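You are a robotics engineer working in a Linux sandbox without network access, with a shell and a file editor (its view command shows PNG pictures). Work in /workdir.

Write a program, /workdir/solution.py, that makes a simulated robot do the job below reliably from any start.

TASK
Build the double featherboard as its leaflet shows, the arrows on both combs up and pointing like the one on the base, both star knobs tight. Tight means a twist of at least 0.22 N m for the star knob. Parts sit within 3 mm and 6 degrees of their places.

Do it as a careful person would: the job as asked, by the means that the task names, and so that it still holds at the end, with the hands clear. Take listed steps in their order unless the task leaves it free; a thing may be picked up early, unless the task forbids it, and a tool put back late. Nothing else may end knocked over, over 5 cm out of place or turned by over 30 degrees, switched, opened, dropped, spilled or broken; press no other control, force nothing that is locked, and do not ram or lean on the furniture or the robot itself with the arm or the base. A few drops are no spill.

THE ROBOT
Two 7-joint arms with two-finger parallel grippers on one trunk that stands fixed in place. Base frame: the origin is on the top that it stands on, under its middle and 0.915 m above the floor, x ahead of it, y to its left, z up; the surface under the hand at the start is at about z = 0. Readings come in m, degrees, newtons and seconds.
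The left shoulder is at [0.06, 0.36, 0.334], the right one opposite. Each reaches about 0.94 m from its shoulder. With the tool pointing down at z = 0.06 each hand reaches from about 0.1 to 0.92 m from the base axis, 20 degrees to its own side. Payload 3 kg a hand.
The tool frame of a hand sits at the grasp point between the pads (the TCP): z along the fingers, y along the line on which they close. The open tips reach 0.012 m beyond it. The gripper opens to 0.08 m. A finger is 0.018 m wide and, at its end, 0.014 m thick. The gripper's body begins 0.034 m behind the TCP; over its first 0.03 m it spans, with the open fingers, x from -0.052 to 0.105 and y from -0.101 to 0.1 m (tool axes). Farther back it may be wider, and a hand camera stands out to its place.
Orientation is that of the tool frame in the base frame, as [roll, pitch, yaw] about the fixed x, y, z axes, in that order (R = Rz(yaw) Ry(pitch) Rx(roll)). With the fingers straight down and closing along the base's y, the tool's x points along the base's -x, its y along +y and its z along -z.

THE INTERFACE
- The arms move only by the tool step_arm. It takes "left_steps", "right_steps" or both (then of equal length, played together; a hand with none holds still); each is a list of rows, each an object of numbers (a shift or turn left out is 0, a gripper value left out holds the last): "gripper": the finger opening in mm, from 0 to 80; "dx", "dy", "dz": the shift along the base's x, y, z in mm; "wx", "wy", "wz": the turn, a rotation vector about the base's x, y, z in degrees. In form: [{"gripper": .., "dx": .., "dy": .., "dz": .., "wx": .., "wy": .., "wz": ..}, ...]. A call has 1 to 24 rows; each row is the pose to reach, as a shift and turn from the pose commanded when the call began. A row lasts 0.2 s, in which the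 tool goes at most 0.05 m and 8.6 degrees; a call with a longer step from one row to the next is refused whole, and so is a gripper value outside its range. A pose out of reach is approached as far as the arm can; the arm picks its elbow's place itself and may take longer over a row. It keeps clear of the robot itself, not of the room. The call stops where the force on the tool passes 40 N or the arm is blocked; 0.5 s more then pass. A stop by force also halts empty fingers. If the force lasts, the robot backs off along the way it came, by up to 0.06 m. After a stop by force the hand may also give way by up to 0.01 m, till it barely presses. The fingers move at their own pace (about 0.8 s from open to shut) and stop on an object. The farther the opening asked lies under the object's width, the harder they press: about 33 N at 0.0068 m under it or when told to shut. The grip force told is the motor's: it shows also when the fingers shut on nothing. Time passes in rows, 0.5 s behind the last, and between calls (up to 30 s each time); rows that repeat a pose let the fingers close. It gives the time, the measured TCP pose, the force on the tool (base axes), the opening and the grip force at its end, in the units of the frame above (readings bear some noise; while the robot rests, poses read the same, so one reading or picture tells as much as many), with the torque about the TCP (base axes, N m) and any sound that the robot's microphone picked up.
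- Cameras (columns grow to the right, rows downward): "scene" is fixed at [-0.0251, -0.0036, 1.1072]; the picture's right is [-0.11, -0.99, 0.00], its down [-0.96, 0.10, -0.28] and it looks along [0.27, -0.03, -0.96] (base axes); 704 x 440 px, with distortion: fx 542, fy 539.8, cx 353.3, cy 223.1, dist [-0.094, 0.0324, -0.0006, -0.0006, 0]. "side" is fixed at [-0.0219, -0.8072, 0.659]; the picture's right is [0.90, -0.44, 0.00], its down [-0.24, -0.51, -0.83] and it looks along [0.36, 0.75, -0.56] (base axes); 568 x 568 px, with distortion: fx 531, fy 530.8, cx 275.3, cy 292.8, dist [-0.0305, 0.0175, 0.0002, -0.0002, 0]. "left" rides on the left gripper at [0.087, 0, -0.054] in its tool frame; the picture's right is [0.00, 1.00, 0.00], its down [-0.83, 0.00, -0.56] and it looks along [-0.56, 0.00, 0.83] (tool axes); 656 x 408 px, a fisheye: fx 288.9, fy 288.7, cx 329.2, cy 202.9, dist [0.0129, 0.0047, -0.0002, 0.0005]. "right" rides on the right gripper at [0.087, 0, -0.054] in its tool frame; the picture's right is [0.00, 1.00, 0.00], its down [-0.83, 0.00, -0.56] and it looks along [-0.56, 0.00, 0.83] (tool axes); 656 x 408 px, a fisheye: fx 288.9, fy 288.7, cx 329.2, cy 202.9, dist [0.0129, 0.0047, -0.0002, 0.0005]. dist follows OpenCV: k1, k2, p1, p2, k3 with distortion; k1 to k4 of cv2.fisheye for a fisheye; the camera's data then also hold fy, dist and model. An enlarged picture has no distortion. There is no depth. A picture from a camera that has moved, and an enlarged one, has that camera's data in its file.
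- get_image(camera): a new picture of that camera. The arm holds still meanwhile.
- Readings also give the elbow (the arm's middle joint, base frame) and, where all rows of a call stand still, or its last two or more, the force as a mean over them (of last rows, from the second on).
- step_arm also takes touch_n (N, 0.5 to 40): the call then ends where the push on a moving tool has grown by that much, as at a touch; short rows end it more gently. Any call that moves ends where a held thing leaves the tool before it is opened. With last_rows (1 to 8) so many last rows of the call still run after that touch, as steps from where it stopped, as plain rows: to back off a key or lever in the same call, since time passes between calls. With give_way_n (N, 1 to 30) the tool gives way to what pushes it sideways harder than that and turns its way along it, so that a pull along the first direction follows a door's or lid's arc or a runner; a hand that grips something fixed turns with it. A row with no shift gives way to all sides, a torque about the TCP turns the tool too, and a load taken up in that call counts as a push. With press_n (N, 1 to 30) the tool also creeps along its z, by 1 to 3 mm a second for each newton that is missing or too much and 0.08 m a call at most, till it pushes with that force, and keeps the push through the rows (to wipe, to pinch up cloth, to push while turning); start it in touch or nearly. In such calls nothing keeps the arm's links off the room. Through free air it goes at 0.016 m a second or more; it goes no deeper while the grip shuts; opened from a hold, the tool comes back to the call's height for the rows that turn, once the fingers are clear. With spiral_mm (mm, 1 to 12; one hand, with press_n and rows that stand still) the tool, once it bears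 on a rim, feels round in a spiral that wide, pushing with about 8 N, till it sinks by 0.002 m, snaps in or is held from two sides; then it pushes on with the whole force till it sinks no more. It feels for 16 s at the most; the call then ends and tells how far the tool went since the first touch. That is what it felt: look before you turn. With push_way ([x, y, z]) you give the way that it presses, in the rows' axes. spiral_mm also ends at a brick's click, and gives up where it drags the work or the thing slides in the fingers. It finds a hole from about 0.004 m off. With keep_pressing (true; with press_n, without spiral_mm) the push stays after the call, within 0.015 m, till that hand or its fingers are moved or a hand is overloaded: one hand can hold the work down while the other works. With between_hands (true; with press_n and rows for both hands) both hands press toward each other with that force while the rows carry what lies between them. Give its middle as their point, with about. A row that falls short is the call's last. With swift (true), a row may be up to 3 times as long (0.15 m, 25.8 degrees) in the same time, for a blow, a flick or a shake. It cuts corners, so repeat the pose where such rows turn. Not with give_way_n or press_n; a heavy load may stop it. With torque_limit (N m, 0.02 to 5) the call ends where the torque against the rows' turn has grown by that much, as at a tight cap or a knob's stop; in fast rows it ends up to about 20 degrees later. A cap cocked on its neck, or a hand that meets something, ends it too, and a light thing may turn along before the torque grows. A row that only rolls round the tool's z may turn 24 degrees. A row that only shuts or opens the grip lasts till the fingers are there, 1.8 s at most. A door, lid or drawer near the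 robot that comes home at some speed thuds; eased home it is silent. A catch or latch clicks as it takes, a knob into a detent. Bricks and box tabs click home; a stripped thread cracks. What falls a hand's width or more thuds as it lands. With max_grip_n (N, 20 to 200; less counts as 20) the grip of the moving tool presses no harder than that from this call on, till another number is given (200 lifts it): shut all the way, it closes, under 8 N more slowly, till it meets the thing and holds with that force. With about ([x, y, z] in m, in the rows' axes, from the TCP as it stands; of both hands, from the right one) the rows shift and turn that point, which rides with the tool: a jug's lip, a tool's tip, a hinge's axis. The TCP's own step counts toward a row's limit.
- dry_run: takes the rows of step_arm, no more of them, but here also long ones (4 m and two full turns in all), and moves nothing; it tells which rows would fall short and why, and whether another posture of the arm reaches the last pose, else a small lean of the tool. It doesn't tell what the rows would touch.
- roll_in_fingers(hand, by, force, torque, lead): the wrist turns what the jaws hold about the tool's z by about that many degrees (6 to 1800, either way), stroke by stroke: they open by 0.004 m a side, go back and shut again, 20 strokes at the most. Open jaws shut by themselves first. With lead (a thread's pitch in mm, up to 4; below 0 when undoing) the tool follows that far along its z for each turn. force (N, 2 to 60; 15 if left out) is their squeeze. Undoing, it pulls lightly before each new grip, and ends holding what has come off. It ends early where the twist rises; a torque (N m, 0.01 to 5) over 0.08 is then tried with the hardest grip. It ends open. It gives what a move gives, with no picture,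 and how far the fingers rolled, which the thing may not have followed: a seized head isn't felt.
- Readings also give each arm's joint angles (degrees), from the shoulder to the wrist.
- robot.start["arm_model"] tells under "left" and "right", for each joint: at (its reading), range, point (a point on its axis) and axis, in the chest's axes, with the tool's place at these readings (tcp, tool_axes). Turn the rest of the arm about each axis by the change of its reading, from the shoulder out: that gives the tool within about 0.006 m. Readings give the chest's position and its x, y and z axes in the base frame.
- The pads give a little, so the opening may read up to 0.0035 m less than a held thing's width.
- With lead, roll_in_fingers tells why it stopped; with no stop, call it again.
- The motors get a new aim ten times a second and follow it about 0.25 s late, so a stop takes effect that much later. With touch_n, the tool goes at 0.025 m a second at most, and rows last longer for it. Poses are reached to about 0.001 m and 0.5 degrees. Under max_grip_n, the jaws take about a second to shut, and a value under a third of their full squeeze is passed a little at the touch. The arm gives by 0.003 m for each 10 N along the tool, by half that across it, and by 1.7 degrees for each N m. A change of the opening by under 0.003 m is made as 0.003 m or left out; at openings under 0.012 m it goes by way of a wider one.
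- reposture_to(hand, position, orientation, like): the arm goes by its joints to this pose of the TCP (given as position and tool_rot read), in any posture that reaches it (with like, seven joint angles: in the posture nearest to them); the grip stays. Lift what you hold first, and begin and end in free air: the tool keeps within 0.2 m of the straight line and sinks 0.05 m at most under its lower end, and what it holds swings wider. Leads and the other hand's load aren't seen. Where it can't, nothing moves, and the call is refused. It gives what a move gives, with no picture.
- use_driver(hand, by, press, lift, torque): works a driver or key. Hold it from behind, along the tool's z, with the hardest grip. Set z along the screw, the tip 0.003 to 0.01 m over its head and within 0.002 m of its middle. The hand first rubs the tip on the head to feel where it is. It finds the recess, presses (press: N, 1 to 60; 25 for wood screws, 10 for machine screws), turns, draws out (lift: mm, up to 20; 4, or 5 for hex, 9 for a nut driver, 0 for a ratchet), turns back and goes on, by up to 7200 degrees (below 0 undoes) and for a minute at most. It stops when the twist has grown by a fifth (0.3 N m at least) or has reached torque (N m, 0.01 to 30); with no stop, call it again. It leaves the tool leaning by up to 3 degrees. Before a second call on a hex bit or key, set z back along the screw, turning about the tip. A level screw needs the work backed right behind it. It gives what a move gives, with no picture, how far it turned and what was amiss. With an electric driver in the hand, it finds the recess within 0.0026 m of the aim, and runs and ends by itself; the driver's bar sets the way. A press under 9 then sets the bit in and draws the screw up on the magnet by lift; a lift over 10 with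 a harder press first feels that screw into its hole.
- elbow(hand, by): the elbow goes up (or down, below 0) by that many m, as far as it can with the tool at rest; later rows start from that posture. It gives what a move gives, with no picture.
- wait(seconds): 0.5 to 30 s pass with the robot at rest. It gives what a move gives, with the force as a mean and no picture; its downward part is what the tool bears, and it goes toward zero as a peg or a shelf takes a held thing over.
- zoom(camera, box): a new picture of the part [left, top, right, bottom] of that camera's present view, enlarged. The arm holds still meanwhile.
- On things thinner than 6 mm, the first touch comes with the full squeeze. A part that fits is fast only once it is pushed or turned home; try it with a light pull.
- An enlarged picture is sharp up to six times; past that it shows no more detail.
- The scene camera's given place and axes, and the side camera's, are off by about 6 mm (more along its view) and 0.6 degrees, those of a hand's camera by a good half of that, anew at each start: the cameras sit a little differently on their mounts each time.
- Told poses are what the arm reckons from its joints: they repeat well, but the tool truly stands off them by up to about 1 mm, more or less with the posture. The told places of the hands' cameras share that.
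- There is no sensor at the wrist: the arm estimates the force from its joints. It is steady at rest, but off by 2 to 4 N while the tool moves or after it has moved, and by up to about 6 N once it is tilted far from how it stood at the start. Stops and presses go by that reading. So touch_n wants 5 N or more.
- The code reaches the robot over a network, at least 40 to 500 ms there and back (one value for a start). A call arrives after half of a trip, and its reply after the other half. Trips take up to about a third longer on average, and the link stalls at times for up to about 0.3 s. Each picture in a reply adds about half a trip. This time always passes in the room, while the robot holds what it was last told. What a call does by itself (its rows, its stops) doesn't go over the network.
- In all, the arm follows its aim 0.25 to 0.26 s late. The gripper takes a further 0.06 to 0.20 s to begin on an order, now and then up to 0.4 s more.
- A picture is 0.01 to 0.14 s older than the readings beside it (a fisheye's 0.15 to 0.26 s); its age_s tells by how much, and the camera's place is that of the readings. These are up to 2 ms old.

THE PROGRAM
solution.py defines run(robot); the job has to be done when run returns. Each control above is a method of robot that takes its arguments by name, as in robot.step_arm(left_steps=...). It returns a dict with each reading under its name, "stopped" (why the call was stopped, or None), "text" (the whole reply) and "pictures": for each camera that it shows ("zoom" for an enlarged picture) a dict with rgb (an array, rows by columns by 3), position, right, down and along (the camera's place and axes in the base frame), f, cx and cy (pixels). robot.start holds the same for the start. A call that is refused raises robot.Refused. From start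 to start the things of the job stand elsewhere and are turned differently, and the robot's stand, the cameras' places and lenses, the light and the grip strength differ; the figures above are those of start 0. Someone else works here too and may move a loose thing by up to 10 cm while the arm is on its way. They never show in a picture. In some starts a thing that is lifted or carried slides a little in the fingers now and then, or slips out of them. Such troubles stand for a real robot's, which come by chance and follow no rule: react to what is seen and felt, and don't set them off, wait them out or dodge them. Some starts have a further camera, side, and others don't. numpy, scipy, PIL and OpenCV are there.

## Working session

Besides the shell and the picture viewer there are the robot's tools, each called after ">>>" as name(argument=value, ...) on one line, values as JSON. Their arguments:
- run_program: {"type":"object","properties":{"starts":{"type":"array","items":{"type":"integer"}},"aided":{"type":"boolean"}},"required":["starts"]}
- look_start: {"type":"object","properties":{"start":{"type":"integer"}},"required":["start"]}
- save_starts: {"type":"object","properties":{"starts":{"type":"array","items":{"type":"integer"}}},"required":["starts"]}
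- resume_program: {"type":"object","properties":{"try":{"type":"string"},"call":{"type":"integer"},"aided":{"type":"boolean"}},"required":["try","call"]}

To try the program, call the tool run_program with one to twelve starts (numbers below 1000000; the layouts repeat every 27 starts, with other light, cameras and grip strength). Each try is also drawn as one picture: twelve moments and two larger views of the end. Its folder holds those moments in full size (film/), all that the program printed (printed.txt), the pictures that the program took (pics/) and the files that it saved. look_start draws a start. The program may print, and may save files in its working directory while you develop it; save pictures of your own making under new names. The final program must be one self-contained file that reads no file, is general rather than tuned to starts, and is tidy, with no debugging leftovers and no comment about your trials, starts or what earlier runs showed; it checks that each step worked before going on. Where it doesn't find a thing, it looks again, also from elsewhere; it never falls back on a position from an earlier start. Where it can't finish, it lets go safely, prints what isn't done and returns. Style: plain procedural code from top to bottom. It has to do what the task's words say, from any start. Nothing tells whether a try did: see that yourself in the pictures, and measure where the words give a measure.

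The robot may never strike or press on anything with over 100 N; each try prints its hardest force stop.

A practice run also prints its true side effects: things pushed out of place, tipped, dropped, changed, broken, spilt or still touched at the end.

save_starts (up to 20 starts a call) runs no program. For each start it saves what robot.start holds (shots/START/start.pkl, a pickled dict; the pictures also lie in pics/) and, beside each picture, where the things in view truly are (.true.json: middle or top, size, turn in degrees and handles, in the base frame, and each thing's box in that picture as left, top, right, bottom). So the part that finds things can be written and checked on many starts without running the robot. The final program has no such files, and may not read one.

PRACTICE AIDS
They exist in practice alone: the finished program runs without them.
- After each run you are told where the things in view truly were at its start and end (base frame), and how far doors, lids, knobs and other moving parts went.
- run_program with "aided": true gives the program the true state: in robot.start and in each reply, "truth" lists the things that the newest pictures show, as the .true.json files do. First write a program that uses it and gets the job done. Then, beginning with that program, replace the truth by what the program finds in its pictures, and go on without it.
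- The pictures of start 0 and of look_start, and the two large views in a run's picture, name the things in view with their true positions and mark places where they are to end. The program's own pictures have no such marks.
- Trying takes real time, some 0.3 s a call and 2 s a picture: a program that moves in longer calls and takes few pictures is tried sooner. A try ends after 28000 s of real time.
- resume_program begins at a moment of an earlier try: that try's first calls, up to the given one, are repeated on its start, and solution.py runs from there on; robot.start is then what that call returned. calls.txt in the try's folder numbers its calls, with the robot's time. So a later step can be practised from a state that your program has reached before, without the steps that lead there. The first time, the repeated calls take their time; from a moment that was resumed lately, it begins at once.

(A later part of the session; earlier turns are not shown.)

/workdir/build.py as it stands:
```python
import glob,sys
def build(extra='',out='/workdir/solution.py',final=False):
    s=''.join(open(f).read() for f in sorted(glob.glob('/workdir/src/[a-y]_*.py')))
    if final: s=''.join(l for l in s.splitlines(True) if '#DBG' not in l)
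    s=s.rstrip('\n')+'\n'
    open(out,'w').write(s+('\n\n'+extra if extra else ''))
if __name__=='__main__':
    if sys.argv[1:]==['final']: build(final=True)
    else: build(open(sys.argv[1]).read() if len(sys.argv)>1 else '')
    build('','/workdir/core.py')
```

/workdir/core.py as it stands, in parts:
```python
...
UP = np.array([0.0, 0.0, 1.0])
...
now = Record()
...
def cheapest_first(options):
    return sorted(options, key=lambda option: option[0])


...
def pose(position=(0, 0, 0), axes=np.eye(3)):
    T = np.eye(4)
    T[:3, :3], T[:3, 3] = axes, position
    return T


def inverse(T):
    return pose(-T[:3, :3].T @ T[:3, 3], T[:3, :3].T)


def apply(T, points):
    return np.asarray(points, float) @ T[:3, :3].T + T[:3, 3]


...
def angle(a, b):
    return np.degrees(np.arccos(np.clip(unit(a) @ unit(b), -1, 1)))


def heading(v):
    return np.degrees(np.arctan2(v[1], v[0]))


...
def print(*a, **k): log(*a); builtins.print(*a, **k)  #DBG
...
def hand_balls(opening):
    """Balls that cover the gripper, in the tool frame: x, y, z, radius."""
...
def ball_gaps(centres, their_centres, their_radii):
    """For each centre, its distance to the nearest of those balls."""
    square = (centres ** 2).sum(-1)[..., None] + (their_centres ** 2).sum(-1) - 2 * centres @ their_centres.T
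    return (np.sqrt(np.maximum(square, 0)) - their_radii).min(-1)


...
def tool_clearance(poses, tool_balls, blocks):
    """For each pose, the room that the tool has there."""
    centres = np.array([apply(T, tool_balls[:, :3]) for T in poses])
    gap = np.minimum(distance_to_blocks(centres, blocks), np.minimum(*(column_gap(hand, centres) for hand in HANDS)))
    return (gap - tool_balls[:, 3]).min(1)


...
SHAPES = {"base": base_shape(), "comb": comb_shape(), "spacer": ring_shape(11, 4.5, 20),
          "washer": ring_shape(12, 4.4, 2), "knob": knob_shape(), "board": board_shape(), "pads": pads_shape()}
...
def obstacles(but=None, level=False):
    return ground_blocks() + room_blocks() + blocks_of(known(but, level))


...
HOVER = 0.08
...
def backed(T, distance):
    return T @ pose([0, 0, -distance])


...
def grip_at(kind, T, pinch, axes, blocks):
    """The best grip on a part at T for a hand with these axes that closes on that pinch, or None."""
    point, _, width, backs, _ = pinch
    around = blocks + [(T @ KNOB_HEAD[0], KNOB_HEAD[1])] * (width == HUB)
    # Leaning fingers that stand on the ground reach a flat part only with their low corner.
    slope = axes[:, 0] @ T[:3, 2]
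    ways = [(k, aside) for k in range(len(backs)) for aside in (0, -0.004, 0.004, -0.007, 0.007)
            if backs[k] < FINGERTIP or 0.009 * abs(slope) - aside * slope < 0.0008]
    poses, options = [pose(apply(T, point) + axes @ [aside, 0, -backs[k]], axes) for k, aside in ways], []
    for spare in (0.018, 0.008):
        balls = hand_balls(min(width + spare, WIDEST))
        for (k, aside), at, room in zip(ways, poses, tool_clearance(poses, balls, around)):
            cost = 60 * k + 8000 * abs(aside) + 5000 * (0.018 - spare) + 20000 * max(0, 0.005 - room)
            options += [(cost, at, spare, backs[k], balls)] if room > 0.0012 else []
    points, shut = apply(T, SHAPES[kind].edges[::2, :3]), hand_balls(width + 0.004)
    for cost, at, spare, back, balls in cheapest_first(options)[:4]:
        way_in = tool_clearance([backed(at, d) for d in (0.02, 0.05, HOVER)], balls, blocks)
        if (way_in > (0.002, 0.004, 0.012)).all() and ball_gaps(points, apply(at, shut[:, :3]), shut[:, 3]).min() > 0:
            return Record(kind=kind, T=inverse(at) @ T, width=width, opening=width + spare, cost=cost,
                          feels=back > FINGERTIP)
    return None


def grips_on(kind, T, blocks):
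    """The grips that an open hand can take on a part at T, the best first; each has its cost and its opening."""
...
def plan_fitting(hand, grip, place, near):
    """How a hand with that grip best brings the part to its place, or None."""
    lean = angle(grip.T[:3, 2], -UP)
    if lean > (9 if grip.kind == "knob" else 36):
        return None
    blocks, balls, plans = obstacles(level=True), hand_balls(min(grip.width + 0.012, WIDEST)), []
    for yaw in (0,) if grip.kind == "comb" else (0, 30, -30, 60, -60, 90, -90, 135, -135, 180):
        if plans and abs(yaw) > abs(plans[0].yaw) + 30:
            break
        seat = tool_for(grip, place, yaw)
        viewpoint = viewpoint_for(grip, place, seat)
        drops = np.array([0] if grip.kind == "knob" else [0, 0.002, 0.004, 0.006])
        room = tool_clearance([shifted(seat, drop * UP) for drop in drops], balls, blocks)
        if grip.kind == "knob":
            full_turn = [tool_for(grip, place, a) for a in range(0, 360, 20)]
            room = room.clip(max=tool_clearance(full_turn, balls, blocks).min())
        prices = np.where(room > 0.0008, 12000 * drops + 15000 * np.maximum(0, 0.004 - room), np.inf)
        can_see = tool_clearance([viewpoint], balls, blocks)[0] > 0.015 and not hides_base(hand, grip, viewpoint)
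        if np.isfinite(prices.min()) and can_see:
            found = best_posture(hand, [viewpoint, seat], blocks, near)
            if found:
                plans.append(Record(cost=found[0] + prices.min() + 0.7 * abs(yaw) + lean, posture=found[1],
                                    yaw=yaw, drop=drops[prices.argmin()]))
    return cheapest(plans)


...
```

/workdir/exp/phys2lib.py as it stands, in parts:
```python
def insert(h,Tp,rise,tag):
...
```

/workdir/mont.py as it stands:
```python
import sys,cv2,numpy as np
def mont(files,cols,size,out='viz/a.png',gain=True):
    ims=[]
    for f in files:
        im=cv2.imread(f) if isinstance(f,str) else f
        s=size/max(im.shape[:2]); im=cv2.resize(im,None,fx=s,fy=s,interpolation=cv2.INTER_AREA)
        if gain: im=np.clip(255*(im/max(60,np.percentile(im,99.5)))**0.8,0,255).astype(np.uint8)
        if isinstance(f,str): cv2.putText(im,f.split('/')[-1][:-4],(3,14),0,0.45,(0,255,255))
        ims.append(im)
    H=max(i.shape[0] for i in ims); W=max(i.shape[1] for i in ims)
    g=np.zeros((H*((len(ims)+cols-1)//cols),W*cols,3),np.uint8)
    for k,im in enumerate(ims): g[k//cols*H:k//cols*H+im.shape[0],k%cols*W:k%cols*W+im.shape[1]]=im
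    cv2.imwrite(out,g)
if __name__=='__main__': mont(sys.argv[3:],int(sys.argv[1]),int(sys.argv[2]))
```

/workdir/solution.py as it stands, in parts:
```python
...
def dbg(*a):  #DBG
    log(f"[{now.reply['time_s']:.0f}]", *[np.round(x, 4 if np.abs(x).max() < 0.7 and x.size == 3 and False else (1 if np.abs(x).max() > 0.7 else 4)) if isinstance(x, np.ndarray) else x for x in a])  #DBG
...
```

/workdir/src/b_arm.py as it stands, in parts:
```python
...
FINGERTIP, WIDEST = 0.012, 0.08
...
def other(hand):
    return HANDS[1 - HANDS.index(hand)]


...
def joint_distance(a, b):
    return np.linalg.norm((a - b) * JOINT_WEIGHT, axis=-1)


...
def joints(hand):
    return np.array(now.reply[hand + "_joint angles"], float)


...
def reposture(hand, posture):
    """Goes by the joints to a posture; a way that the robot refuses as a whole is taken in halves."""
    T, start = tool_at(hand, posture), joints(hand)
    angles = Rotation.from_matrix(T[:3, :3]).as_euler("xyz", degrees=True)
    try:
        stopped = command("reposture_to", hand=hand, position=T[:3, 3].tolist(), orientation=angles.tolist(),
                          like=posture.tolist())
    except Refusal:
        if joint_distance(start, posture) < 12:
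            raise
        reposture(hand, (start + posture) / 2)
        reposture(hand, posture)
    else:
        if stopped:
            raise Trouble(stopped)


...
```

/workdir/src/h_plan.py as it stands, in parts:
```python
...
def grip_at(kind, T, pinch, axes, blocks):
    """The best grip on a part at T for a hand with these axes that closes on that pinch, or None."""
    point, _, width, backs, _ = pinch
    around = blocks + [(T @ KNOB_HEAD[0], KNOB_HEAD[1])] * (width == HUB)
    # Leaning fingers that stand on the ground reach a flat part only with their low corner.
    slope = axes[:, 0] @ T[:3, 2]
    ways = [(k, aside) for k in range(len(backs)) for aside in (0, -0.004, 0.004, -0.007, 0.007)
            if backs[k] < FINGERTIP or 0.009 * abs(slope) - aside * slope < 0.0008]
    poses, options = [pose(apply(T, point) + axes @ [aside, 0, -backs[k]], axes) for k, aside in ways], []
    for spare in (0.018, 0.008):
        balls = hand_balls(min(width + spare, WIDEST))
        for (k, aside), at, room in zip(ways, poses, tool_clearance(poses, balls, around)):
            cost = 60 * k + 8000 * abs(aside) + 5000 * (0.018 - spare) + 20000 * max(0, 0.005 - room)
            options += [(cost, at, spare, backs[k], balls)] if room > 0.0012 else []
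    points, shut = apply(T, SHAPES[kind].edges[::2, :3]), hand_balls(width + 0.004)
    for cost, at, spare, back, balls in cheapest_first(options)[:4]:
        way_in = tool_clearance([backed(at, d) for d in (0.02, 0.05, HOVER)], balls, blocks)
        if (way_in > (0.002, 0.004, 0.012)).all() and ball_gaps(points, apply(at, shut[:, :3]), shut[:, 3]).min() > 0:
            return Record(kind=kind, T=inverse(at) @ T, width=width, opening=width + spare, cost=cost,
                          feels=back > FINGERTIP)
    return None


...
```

```bash
cd /workdir; for s in 148 150 154; do echo == $s; grep -E -B4 -A3 '^At ' runs/039_start$s/log.txt | cut -c1-260; done
```

```text
== 148
[73] inspect right lower comb 0.79 True off [ 0.1 -0.3  2.2] tilt 10.9 yaw -0.3
[73] plan right spacer plan_fitting lean 0 yaw 15 cost 5 101
[80] hover right spacer 0.87 then 0.86 colour True at [ 0.4167 -0.2131  0.022 ] moved [ 2.1 -2.   0. ] tilt 0
[91] grasp right spacer True opening 0.0 off [ 0.3022 -0.5328  0.2281]
At the first spacer: the right hand got no proper hold of a spacer
[99] scan right [ 0.4146 -0.2111  0.012 ] [('comb', [365, 184, 27], 179, 0.53), ('base', [237, -51, 28], 0, 0.44), ('spacer', [381, 6, 22], 1, 0.68), ('knob', [172, -442, 12], 3, 0.73), ('washer', [218, -284, 21], 0, 0.95), ('knob', [221, -196, 24], 1, 0.76), 
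[99] plan right spacer plan_fitting lean 0 yaw -45 cost 2 100
[113] hover right spacer 0.86 then 0.87 colour True at [ 0.3989 -0.1222  0.022 ] moved [ 2. -1. -0.] tilt 0
--
[274] inspect right upper comb 0.78 True off [-0.4  0.6  2.4] tilt 16.7 yaw -0.2
[274] plan left washer plan_fitting lean 10 yaw -135 cost 64 346
[283] hover left washer 0.74 then 0.73 colour True at [ 0.222  -0.2836  0.021 ] moved [4.1 0.6 0. ] tilt 0
[294] grasp left washer True opening 0.0299 off [-3.1 -2.5  0.7]
At the first washer: the left hand got no proper hold of a washer
[305] scan right [ 0.2179 -0.2841  0.012 ] [('base', [237, -51, 29], 0, 0.44), ('knob', [172, -442, 12], 3, 0.68), ('washer', [220, -286, 21], 0, 0.89), ('washer', [307, -283, 21], 0, 0.68), ('knob', [220, -195, 23], 4, 0.69)]
[305] plan left washer plan_fitting lean 0 yaw -30 cost 24 286
[330] hover left washer 0.65 then 0.63 colour True at [ 0.3088 -0.2839  0.021 ] moved [ 1.5 -0.7  0.1] tilt 0
== 150
[658] watch 0.73 [ 0.5584 -0.1957 -0.1903] tilt 0.6 yaw -1.9
[658] plan right knob plan_fitting lean 1 yaw 2 cost 0 44
[667] hover right knob 0.59 then 0.58 colour True at [ 0.4131 -0.0054  0.024 ] moved [0.2 2.2 0.2] tilt 0
[680] grasp right knob True opening 0.0 off [0.0168 0.0524 0.0138]
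At the second knob: the right hand got no proper hold of a knob
[690] scan right [ 0.4129 -0.0076  0.012 ] [('base', [285, 101, 28], 0, 0.59), ('knob', [418, -87, 24], 2, 0.81)]
[710] base right 0.61 at [0.3089 0.1001 0.0121] moved [ 0.5 -1.3  0.4] yaw -0.1
[710] inspect right second knob 0.07 False off [-0.   0.1  4.3] tilt 0.0 yaw 1.4
== 154
[291] grasp left washer True opening 0.0235 off [-0.1836 -0.109  -0.2   ]
[297] base left 0.43 at [0.2598 0.0495 0.0122] moved [1.6 2.  0.8] yaw -0.1
[297] held left washer 0.79 0.79 shift [-0.1949  0.3416 -0.4506] turn [-3.2  0.5  0. ]
[297] fitting left yaw 90 drop 0.006 cost 319
At the first washer: reposture_to was refused: it found no way there; nothing moved
[310] held left washer 0.82 0.82 shift [-0.5964 -0.3739 -0.5384] turn [ 0.0289  0.1331 -0.001 ]
[310] put down left washer tilt 3 at [ 0.3049 -0.1057  0.0137] lean 0
[335] scan right [0.2582 0.0475 0.012 ] [('knob', [394, -268, 24], 2, 0.42), ('washer', [306, -182, 21], 0, 0.85), ('base', [233, 52, 28], 0, 0.58), ('knob', [210, -76, 24], 0, 0.67), ('washer', [301, -103, 13], 2, 0.87)]
--
[354] on top left [('base', [236, 49, 28], 0, 0.58)]
[354] plan right washer plan_fitting lean 0 yaw -255 cost 115 236
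[363] hover right washer 0.82 then 0.76 colour True at [ 0.3028 -0.1089  0.013 ] moved [ 1.6 -5.6  0.2] tilt 0
[374] grasp right washer True opening 0.0 off [ 0.2 -0.7 -2.7]
At the first washer: the right hand got no proper hold of a washer
[384] scan right [ 0.3013 -0.1033  0.012 ] [('base', [232, 53, 28], 0, 0.36), ('washer', [245, -127, 13], 0, 0.95), ('washer', [306, -184, 13], 2, 0.77), ('knob', [394, -267, 24], 1, 0.54), ('knob', [209, -76, 24], 1, 0.85)]
[398] base left 0.49 at [0.259  0.0494 0.0121] moved [ 4.2 -3.3 -0.1] yaw 0.2
[398] inspect left first washer 0.14 False off [-1.3  1.2  1.9] tilt 13.0 yaw -0.0
--
[460] held left washer 0.77 0.77 shift [ 0.5587 -0.026  -0.4013] turn [ 0.5087 -0.3341  0.0004]
[460] fitting left yaw -90 drop 0.006 cost 205
[466] base left 0.60 at [0.2584 0.0496 0.012 ] moved [-0.4523  0.2278 -0.0822] yaw -0.0
[466] held left washer 0.22 0.81 shift [-0.3 -0.8 -0.4] turn [-0.0356  0.2343 -0.0003]
At the second washer: the washer cannot be fitted as it sits in the hand
[469] held left washer 0.84 0.84 shift [ 0.0681  0.0026 -0.2016] turn [-0.0169 -0.0454 -0.    ]
[469] put down left washer tilt 4 at [ 0.3049 -0.1057  0.0139] lean 4
[493] scan right [0.2593 0.0496 0.012 ] [('knob', [394, -267, 24], 1, 0.54), ('base', [233, 52, 28], 0, 0.59), ('knob', [211, -76, 24], 0, 0.69), ('washer', [302, -103, 13], 2, 0.88)]
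```

```bash
cd /workdir; grep -n -i -B6 -A3 'refus' runs/039_start154/calls.txt | cut -c1-330 | head -60; grep -l 'was refused' runs/03[0-9]*/log.txt; ls runs/039_start154 | head -30
```

```text
runs/039_start154/log.txt
calls.txt
film
film.png
log.txt
pics
printed.txt
solution.py
v001_41_hover.jpg
v001_41_hover.pkl
v002_47_hover.jpg
v002_47_hover.pkl
v003_63_base.jpg
v003_63_base.pkl
v004_63_base.jpg
v004_63_base.pkl
v005_63_base.jpg
v005_63_base.pkl
v006_63_held.jpg
v006_63_held.pkl
v007_84_base.jpg
v007_84_base.pkl
v008_84_base.jpg
v008_84_base.pkl
v009_84_base.jpg
v009_84_base.pkl
v010_84_held.jpg
v010_84_held.pkl
v011_91_base.jpg
v011_91_base.pkl
v012_91_base.jpg
```

```bash
cd /workdir; awk '{print}' runs/039_start154/calls.txt | grep -E ' (29[0-9]|30[0-9]|31[0-5])(\.[0-9])? ?s' | cut -c1-400 | head -40; head -3 runs/039_start154/calls.txt | cut -c1-300; grep -E '^\[(6[0-9]|8[0-9]|9[0-9])\]' runs/039_start154/log.txt | cut -c1-200
```

```text
188 290.6 s step_arm
189 291.6 s step_arm
190 292.9 s step_arm
191 295.1 s reposture_to
192 296.2 s reposture_to
193 297.3 s wait
194 297.4 s zoom
195 298.2 s zoom
196 302.1 s reposture_to
197 304.3 s reposture_to
198 306.2 s reposture_to
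199 307.6 s reposture_to
200 308.8 s reposture_to
201 309.9 s wait
202 310.0 s zoom
203 312.0 s reposture_to
204 313.8 s reposture_to
205 315.7 s reposture_to
1 2.0 s reposture_to
2 3.9 s reposture_to
3 5.0 s wait
[63] base right 0.00 at [0.2595 0.0458 0.012 ] moved [-1.4 -2.1 -0. ] yaw 0.8
[63] base right 0.00 at [0.2595 0.0459 0.012 ] moved [-1.4 -2.  -0.1] yaw 0.9
[63] base right 0.27 at [0.2584 0.0473 0.0117] moved [-2.5 -0.6 -0.4] yaw 1.0
[63] held right comb 0.74 0.74 shift [-1.3 -0.   0.5] turn [0.1229 0.1256 0.4256]
[63] fitting right yaw 0 drop 0.002 cost 17
[83] STOP step_arm stopped in row 3 (right hand): it sank and bears again, or is held from two sides; the commanded pose is now the measured one
[83] SPIRAL {'spiral_mm': 3} [-0.8  1.5 14.8] ['the right tool went since the first touch: [0.0001, 0.0019, -0.0614]'] [1.1, 0.8, 0.2]
[83] seated [-0.8  1.5 14.8] goal 0.018000000000000002 stopped in row 3 (right hand): it sank and bears again, or is held from two sides; the commanded pose is now the measured one
[84] base right 0.00 at [0.2574 0.0519 0.0117] moved [-1.   4.6  0.1] yaw 2.5
[84] base right 0.00 at [0.2543 0.0733 0.013 ] moved [-4.1 26.1  1.3] yaw 0.7
[84] base right 0.00 at [0.2476 0.0936 0.0121] moved [-10.9  46.3   0.5] yaw 6.3
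[84] held right comb 0.58 0.58 shift [-0.3 -0.1 -0.9] turn [-0.2 -0.9  0.1]
[84] centre [-1.1  1.6 15.7] 0.9649552128406857
[91] base right 0.00 at [0.2485 0.081  0.0125] moved [-9.9 33.7  0.9] yaw 6.4
[91] base right 0.00 at [0.2516 0.0507 0.012 ] moved [-6.8  3.5  0.4] yaw -1.0
[91] base right 0.00 at [0.2476 0.1055 0.0121] moved [-10.8  58.3   0.4] yaw 3.3
[91] held right comb 0.61 0.61 shift [ 0.0755 -0.0036 -0.2097] turn [-0.0039  0.0882  0.095 ]
[91] centre [ 0.3  1.8 15.4] -0.08624442009067967
[98] base right 0.33 at [0.258  0.0477 0.0115] moved [-0.4318  0.4675 -0.2091] yaw 0.5
[98] inspect right lower comb 0.75 True off [0.2 0.4 1.3] tilt 9.9 yaw 0.2
[98] plan right spacer plan_fitting lean 1 yaw 15 cost 11 155
```

```bash
cd /workdir; python3 mont.py 3 620 runs/039_start154/v003_63_base.jpg runs/039_start154/v005_63_base.jpg runs/039_start154/v007_84_base.jpg runs/039_start154/v010_84_held.jpg runs/039_start154/v012_91_base.jpg runs/039_start154/v015*.jpg; grep -h -E '^\[[0-9]+\] base ' runs/03[89]*/log.txt | awk '{print $4}' | sort | uniq -c | head -30
```

```text
     14 0.00
      1 0.22
      1 0.24
      1 0.26
      3 0.27
      5 0.28
      3 0.29
      6 0.30
      3 0.31
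      5 0.32
      5 0.33
      7 0.34
      8 0.35
      5 0.36
     20 0.37
     15 0.38
     14 0.39
     19 0.40
     24 0.41
     22 0.42
     26 0.43
     25 0.44
     29 0.45
     33 0.46
     42 0.47
     25 0.48
     34 0.49
     36 0.50
     27 0.51
     23 0.52
```

View /workdir/viz/a.png

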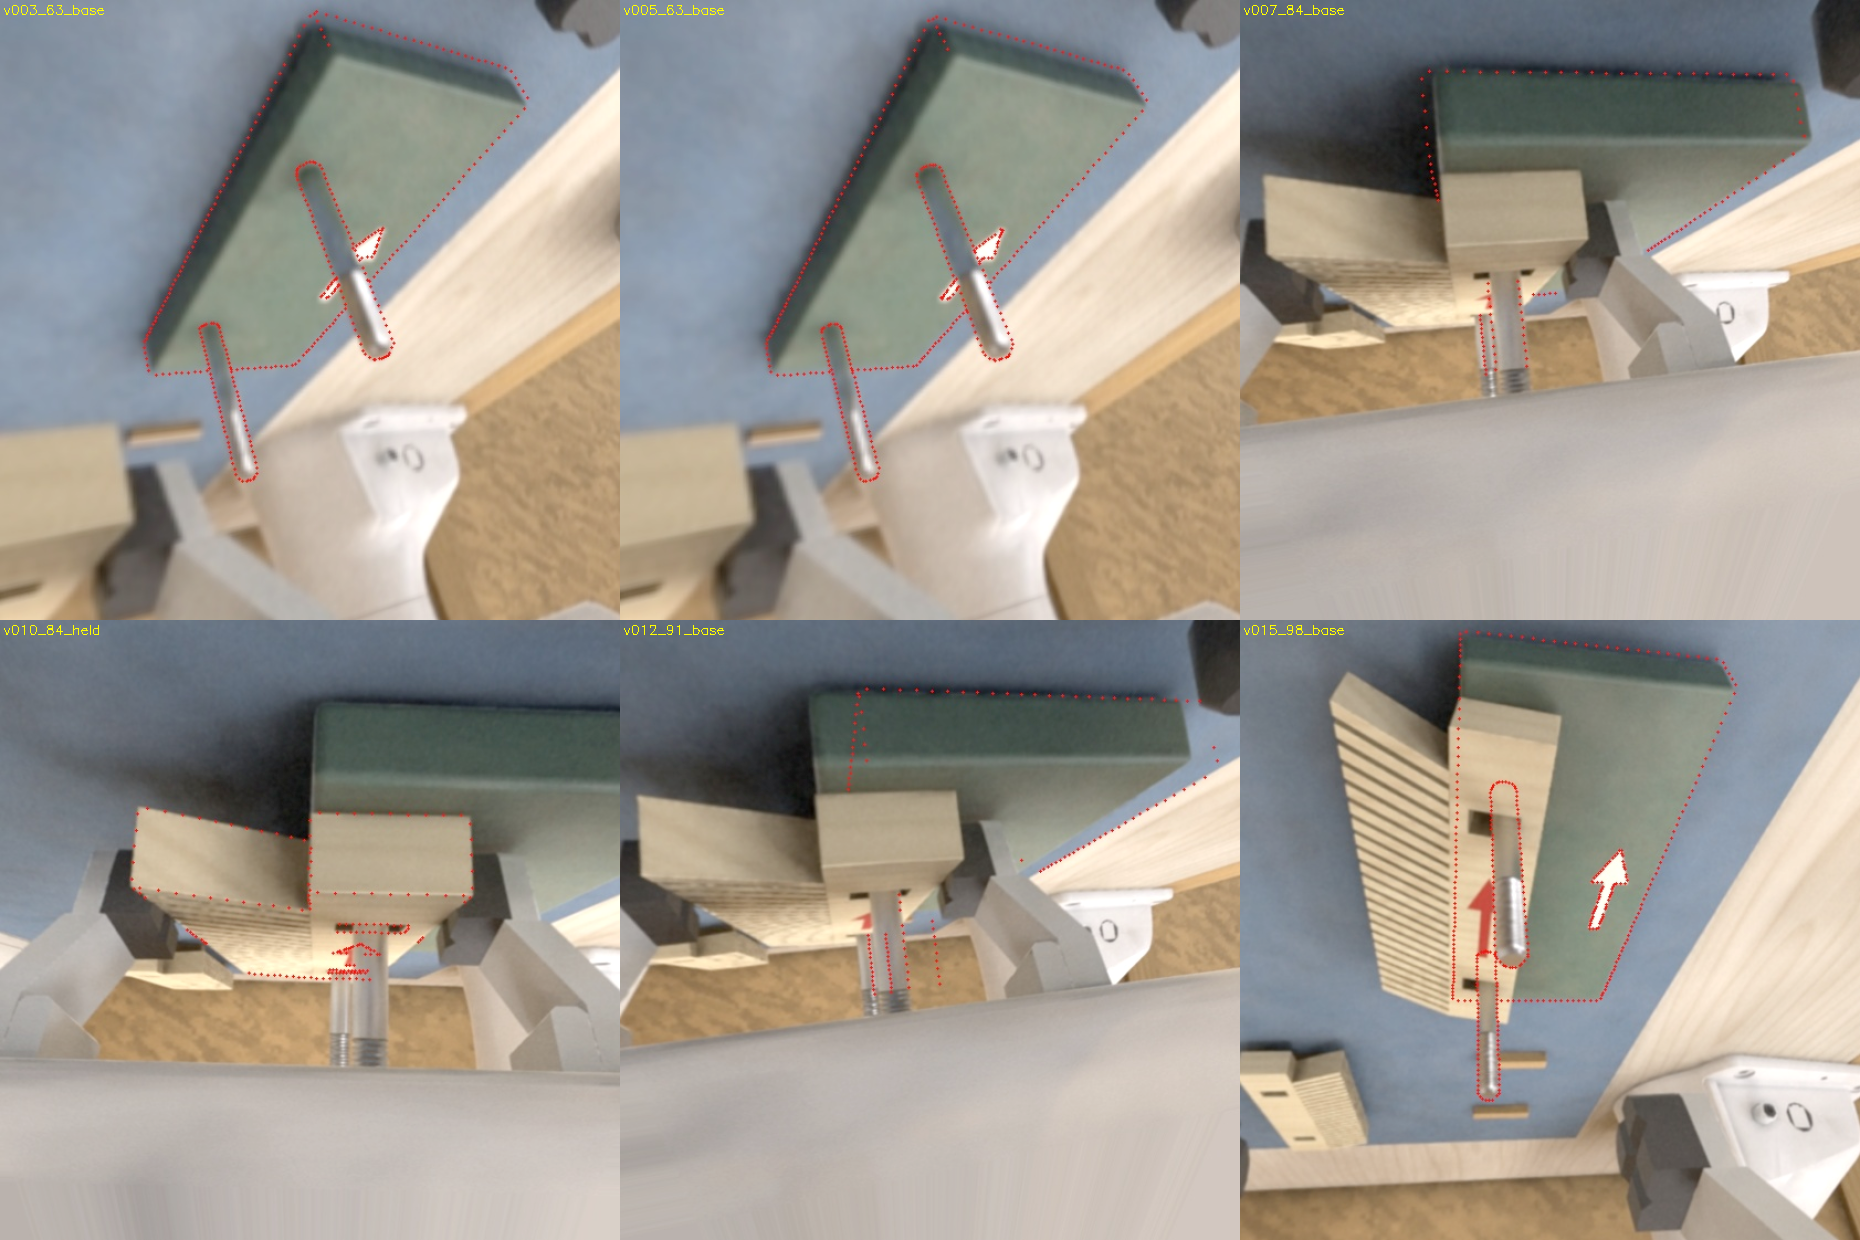

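```bash
cd /workdir; cp -r src src_v6; python3 - <<'E'
import re
p='src/h_plan.py'; s=open(p).read()
old='''    points, shut = apply(T, SHAPES[kind].edges[::2, :3]), hand_balls(width + 0.004)
    for cost, at, spare, back, balls in cheapest_first(options)[:4]:
        way_in = tool_clearance([backed(at, d) for d in (0.02, 0.05, HOVER)], balls, blocks)
        if (way_in > (0.002, 0.004, 0.012)).all() and ball_gaps(points, apply(at, shut[:, :3]), shut[:, 3]).min() > 0:
'''
new='''    points, shut = apply(T, SHAPES[kind].edges[::2, :3]), hand_balls(width + 0.004)
    for cost, at, spare, back, balls in cheapest_first(options)[:4]:
        way_in = tool_clearance([backed(at, d) for d in (0.02, 0.05, HOVER)], balls, blocks)
        can_shut = min(tool_clearance([at], shut, blocks)[0], ball_gaps(points, apply(at, shut[:, :3]), shut[:, 3]).min())
        if (way_in > (0.002, 0.004, 0.012)).all() and can_shut > 0:
'''
assert old in s
s=s.replace(old,new)
old="[0, 0.002, 0.004, 0.006])"
assert old in s
s=s.replace(old,"[0, 0.002, 0.004, 0.006, 0.008])")
open(p,'w').write(s)
E
python3 build.py; cat > exp/g1.py <<'E'
import sys; sys.path.insert(0,'/workdir')
from core import *
import core
now.board=pose([0.31,-0.05,0]); now.things=[]; now.fitted={}
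T=pose([0.22,-0.285,0.02])
for g in grips_on('washer',T,obstacles()):
    at=T@inverse(g.T)
    print(round(heading(at[:3,1])-90), round(angle(at[:3,2],-UP)), round(g.cost), g.feels, round(1000*g.opening), 'shut room', (1000*tool_clearance([at],hand_balls(0.024),obstacles())).round(1), (1000*tool_clearance([at],hand_balls(0.028),obstacles())).round(1)) if g.cost<130 else None
E
python3 exp/g1.py; cat exp/drops.py
```

```text
-165 0 20 False 42 shut room [3.9] [4.]
-150 0 52 False 42 shut room [-1.] [0.7]
-195 10 60 False 42 shut room [3.] [3.]
-180 10 60 False 42 shut room [3.] [3.]
-165 10 60 False 42 shut room [3.] [3.]
-150 10 60 False 42 shut room [0.9] [2.6]
-30 22 106 False 42 shut room [1.1] [1.9]
-210 22 106 False 42 shut room [1.1] [1.9]
-15 22 106 False 42 shut room [1.9] [1.9]
-195 22 106 False 42 shut room [1.9] [1.9]
-180 22 106 False 42 shut room [1.9] [1.9]
-165 22 106 False 42 shut room [1.9] [1.9]
-150 22 106 False 42 shut room [1.1] [1.9]
0 22 111 False 42 shut room [1.6] [1.6]
-210 28 118 False 42 shut room [2.4] [2.9]
-195 28 118 False 42 shut room [4.5] [4.7]
-180 28 118 False 42 shut room [4.7] [4.7]
-165 28 118 False 42 shut room [4.5] [4.7]
-150 28 118 False 42 shut room [2.4] [2.9]
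-135 28 125 False 42 shut room [0.9] [0.9]
-30 35 127 False 42 shut room [3.] [4.4]
-15 35 127 False 42 shut room [4.9] [4.9]
0 35 127 False 42 shut room [4.9] [4.9]
15 35 127 False 42 shut room [4.9] [4.9]
30 35 127 False 42 shut room [3.] [4.4]
45 35 127 False 42 shut room [0.2] [1.6]
_thread = thread_on_stud
_run = run
_centre = centre_comb
def thread_on_stud(hand, place, plan):
    todo = now.drops.get(place.name)
    if todo:
        dx, dy = todo.pop(0)
        grip = now.held[hand]
        seat = tool_for(grip, place, yaw_of(hand))
        at = shifted(seat, (STUD_TOP + 0.022 - (THREAD_START if grip.kind == "knob" else place.spot[2])) * UP + [dx, dy, 0])
        glide(hand, at)
        dbg('DROP', place.name, dx, dy)
        now.spot = apply(tool(hand) @ grip.T, SHAPES[grip.kind].middle)
        release(hand, 0.016)
        raise Trouble("dropped on purpose")
    return _thread(hand, place, plan)
def centre_comb(hand, place, lift):
    if place is UPPER_COMB and lift and now.misplace:
        place = Record(spot=np.array([0.0019, 0, 0]))
    return _centre(hand, place, lift)
def run(robot):
    r = np.random.default_rng(int(abs(robot.start['left_position'][0] * 1e4 + robot.start['right_position'][1] * 1e5)))
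    pick = lambda lo, hi: [(round(r.uniform(lo, hi), 3), round(r.uniform(-0.02, 0.02), 3))]
    now.drops = {r.choice(["lower comb", "upper comb"]): pick(-0.02, 0.07), r.choice(["first spacer", "second spacer"]): pick(-0.03, 0.03),
                 r.choice(["first washer", "second washer"]): pick(-0.03, 0.03), r.choice(["first knob", "second knob"]): pick(-0.03, 0.03)}
    now.misplace = False
    print(now.drops, now.misplace)
    _run(robot)
```

```bash
cd /workdir; cp src_v6/h_plan.py src/h_plan.py; python3 - <<'E'
p='src/h_plan.py'; s=open(p).read()
old='''    for spare in (0.018, 0.008):
        balls = hand_balls(min(width + spare, WIDEST))
        for (k, aside), at, room in zip(ways, poses, tool_clearance(poses, balls, around)):
'''
new='''    room_when_shut = tool_clearance(poses, hand_balls(width), blocks) + 0.001
    for spare in (0.018, 0.008):
        balls = hand_balls(min(width + spare, WIDEST))
        for (k, aside), at, room in zip(ways, poses, np.minimum(tool_clearance(poses, balls, around), room_when_shut)):
'''
assert old in s
s=s.replace(old,new)
old="[0, 0.002, 0.004, 0.006])"
assert old in s
s=s.replace(old,"[0, 0.002, 0.004, 0.006, 0.008])")
open(p,'w').write(s)
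p='src/b_arm.py'; s=open(p).read()
old='''        if joint_distance(start, posture) < 12:
            raise
'''
new='''        dbg('refused', hand, start, posture, 'other', joints(other(hand)))  #DBG
        if joint_distance(start, posture) < 12:
            raise
'''
assert old in s
s=s.replace(old,new)
open(p,'w').write(s)
E
python3 build.py; python3 exp/g1.py | head -8; awk 'length>120 && !/#DBG/' solution.py; cd exp; cp p1a.txt p1a_old.txt; cp p1b.txt p1b_old.txt; sh p1.sh
```

```text
-165 0 20 False 42 shut room [3.9] [4.]
-195 10 60 False 42 shut room [3.] [3.]
-180 10 60 False 42 shut room [3.] [3.]
-165 10 60 False 42 shut room [3.] [3.]
-150 10 83 False 42 shut room [0.9] [2.6]
-30 22 106 False 42 shut room [1.1] [1.9]
-210 22 106 False 42 shut room [1.1] [1.9]
-15 22 106 False 42 shut room [1.9] [1.9]
1 14 k:rf l0 g106 c292
3 19 c:rf l22 g96 c298 | k:ls l10 g105 c466 | k:rs l35 g115 c241
4 15 c:rf l22 g96 c310
5 14 c:rf l22 g96 c302
6 18 s:rs l0 g80 c313 | s:rs l42 g116 c238
8 20 s:ls l0 g80 c254 | s:rs l42 g116 c235
9 17 c:rf l22 g96 c311
10 17 k:rs l0 g40 c194 | k:rs l35 g117 c241
11 22 s:rs l15 g175 c483 | s:rs l35 g102 c254 | k:ls l22 g44 c252
13 20 k:rs l48 g244 c335
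14 17 k:ls l10 g20 c229
16 18 s:rs l0 g80 c281 | s:rs l42 g116 c259 | k:lf l0 g110 c276
17 20 s:rs l0 g80 c276 | s:rs l28 g88 c254 | k:ls l0 g104 c335
18 15 k:lf l0 g143 c196
19 17 c:rf l22 g96 c300
20 12 c:rf l22 g96 c310
21 13 c:rf l22 g96 c313
22 14 s:ls l28 g238 c609 | s:rs l42 g116 c239 | k:rs l28 g96 c372
23 17 s:ls l22 g173 c417 | s:rs l28 g88 c250
24 14 k:ls l10 g20 c204
25 19 c:rf l22 g96 c296 | k:rh l10 g120 c495
26 11 k:lf l0 g110 c195
```

```bash
cd /workdir; python3 build.py exp/drops.py
```

```text
(no output)
```

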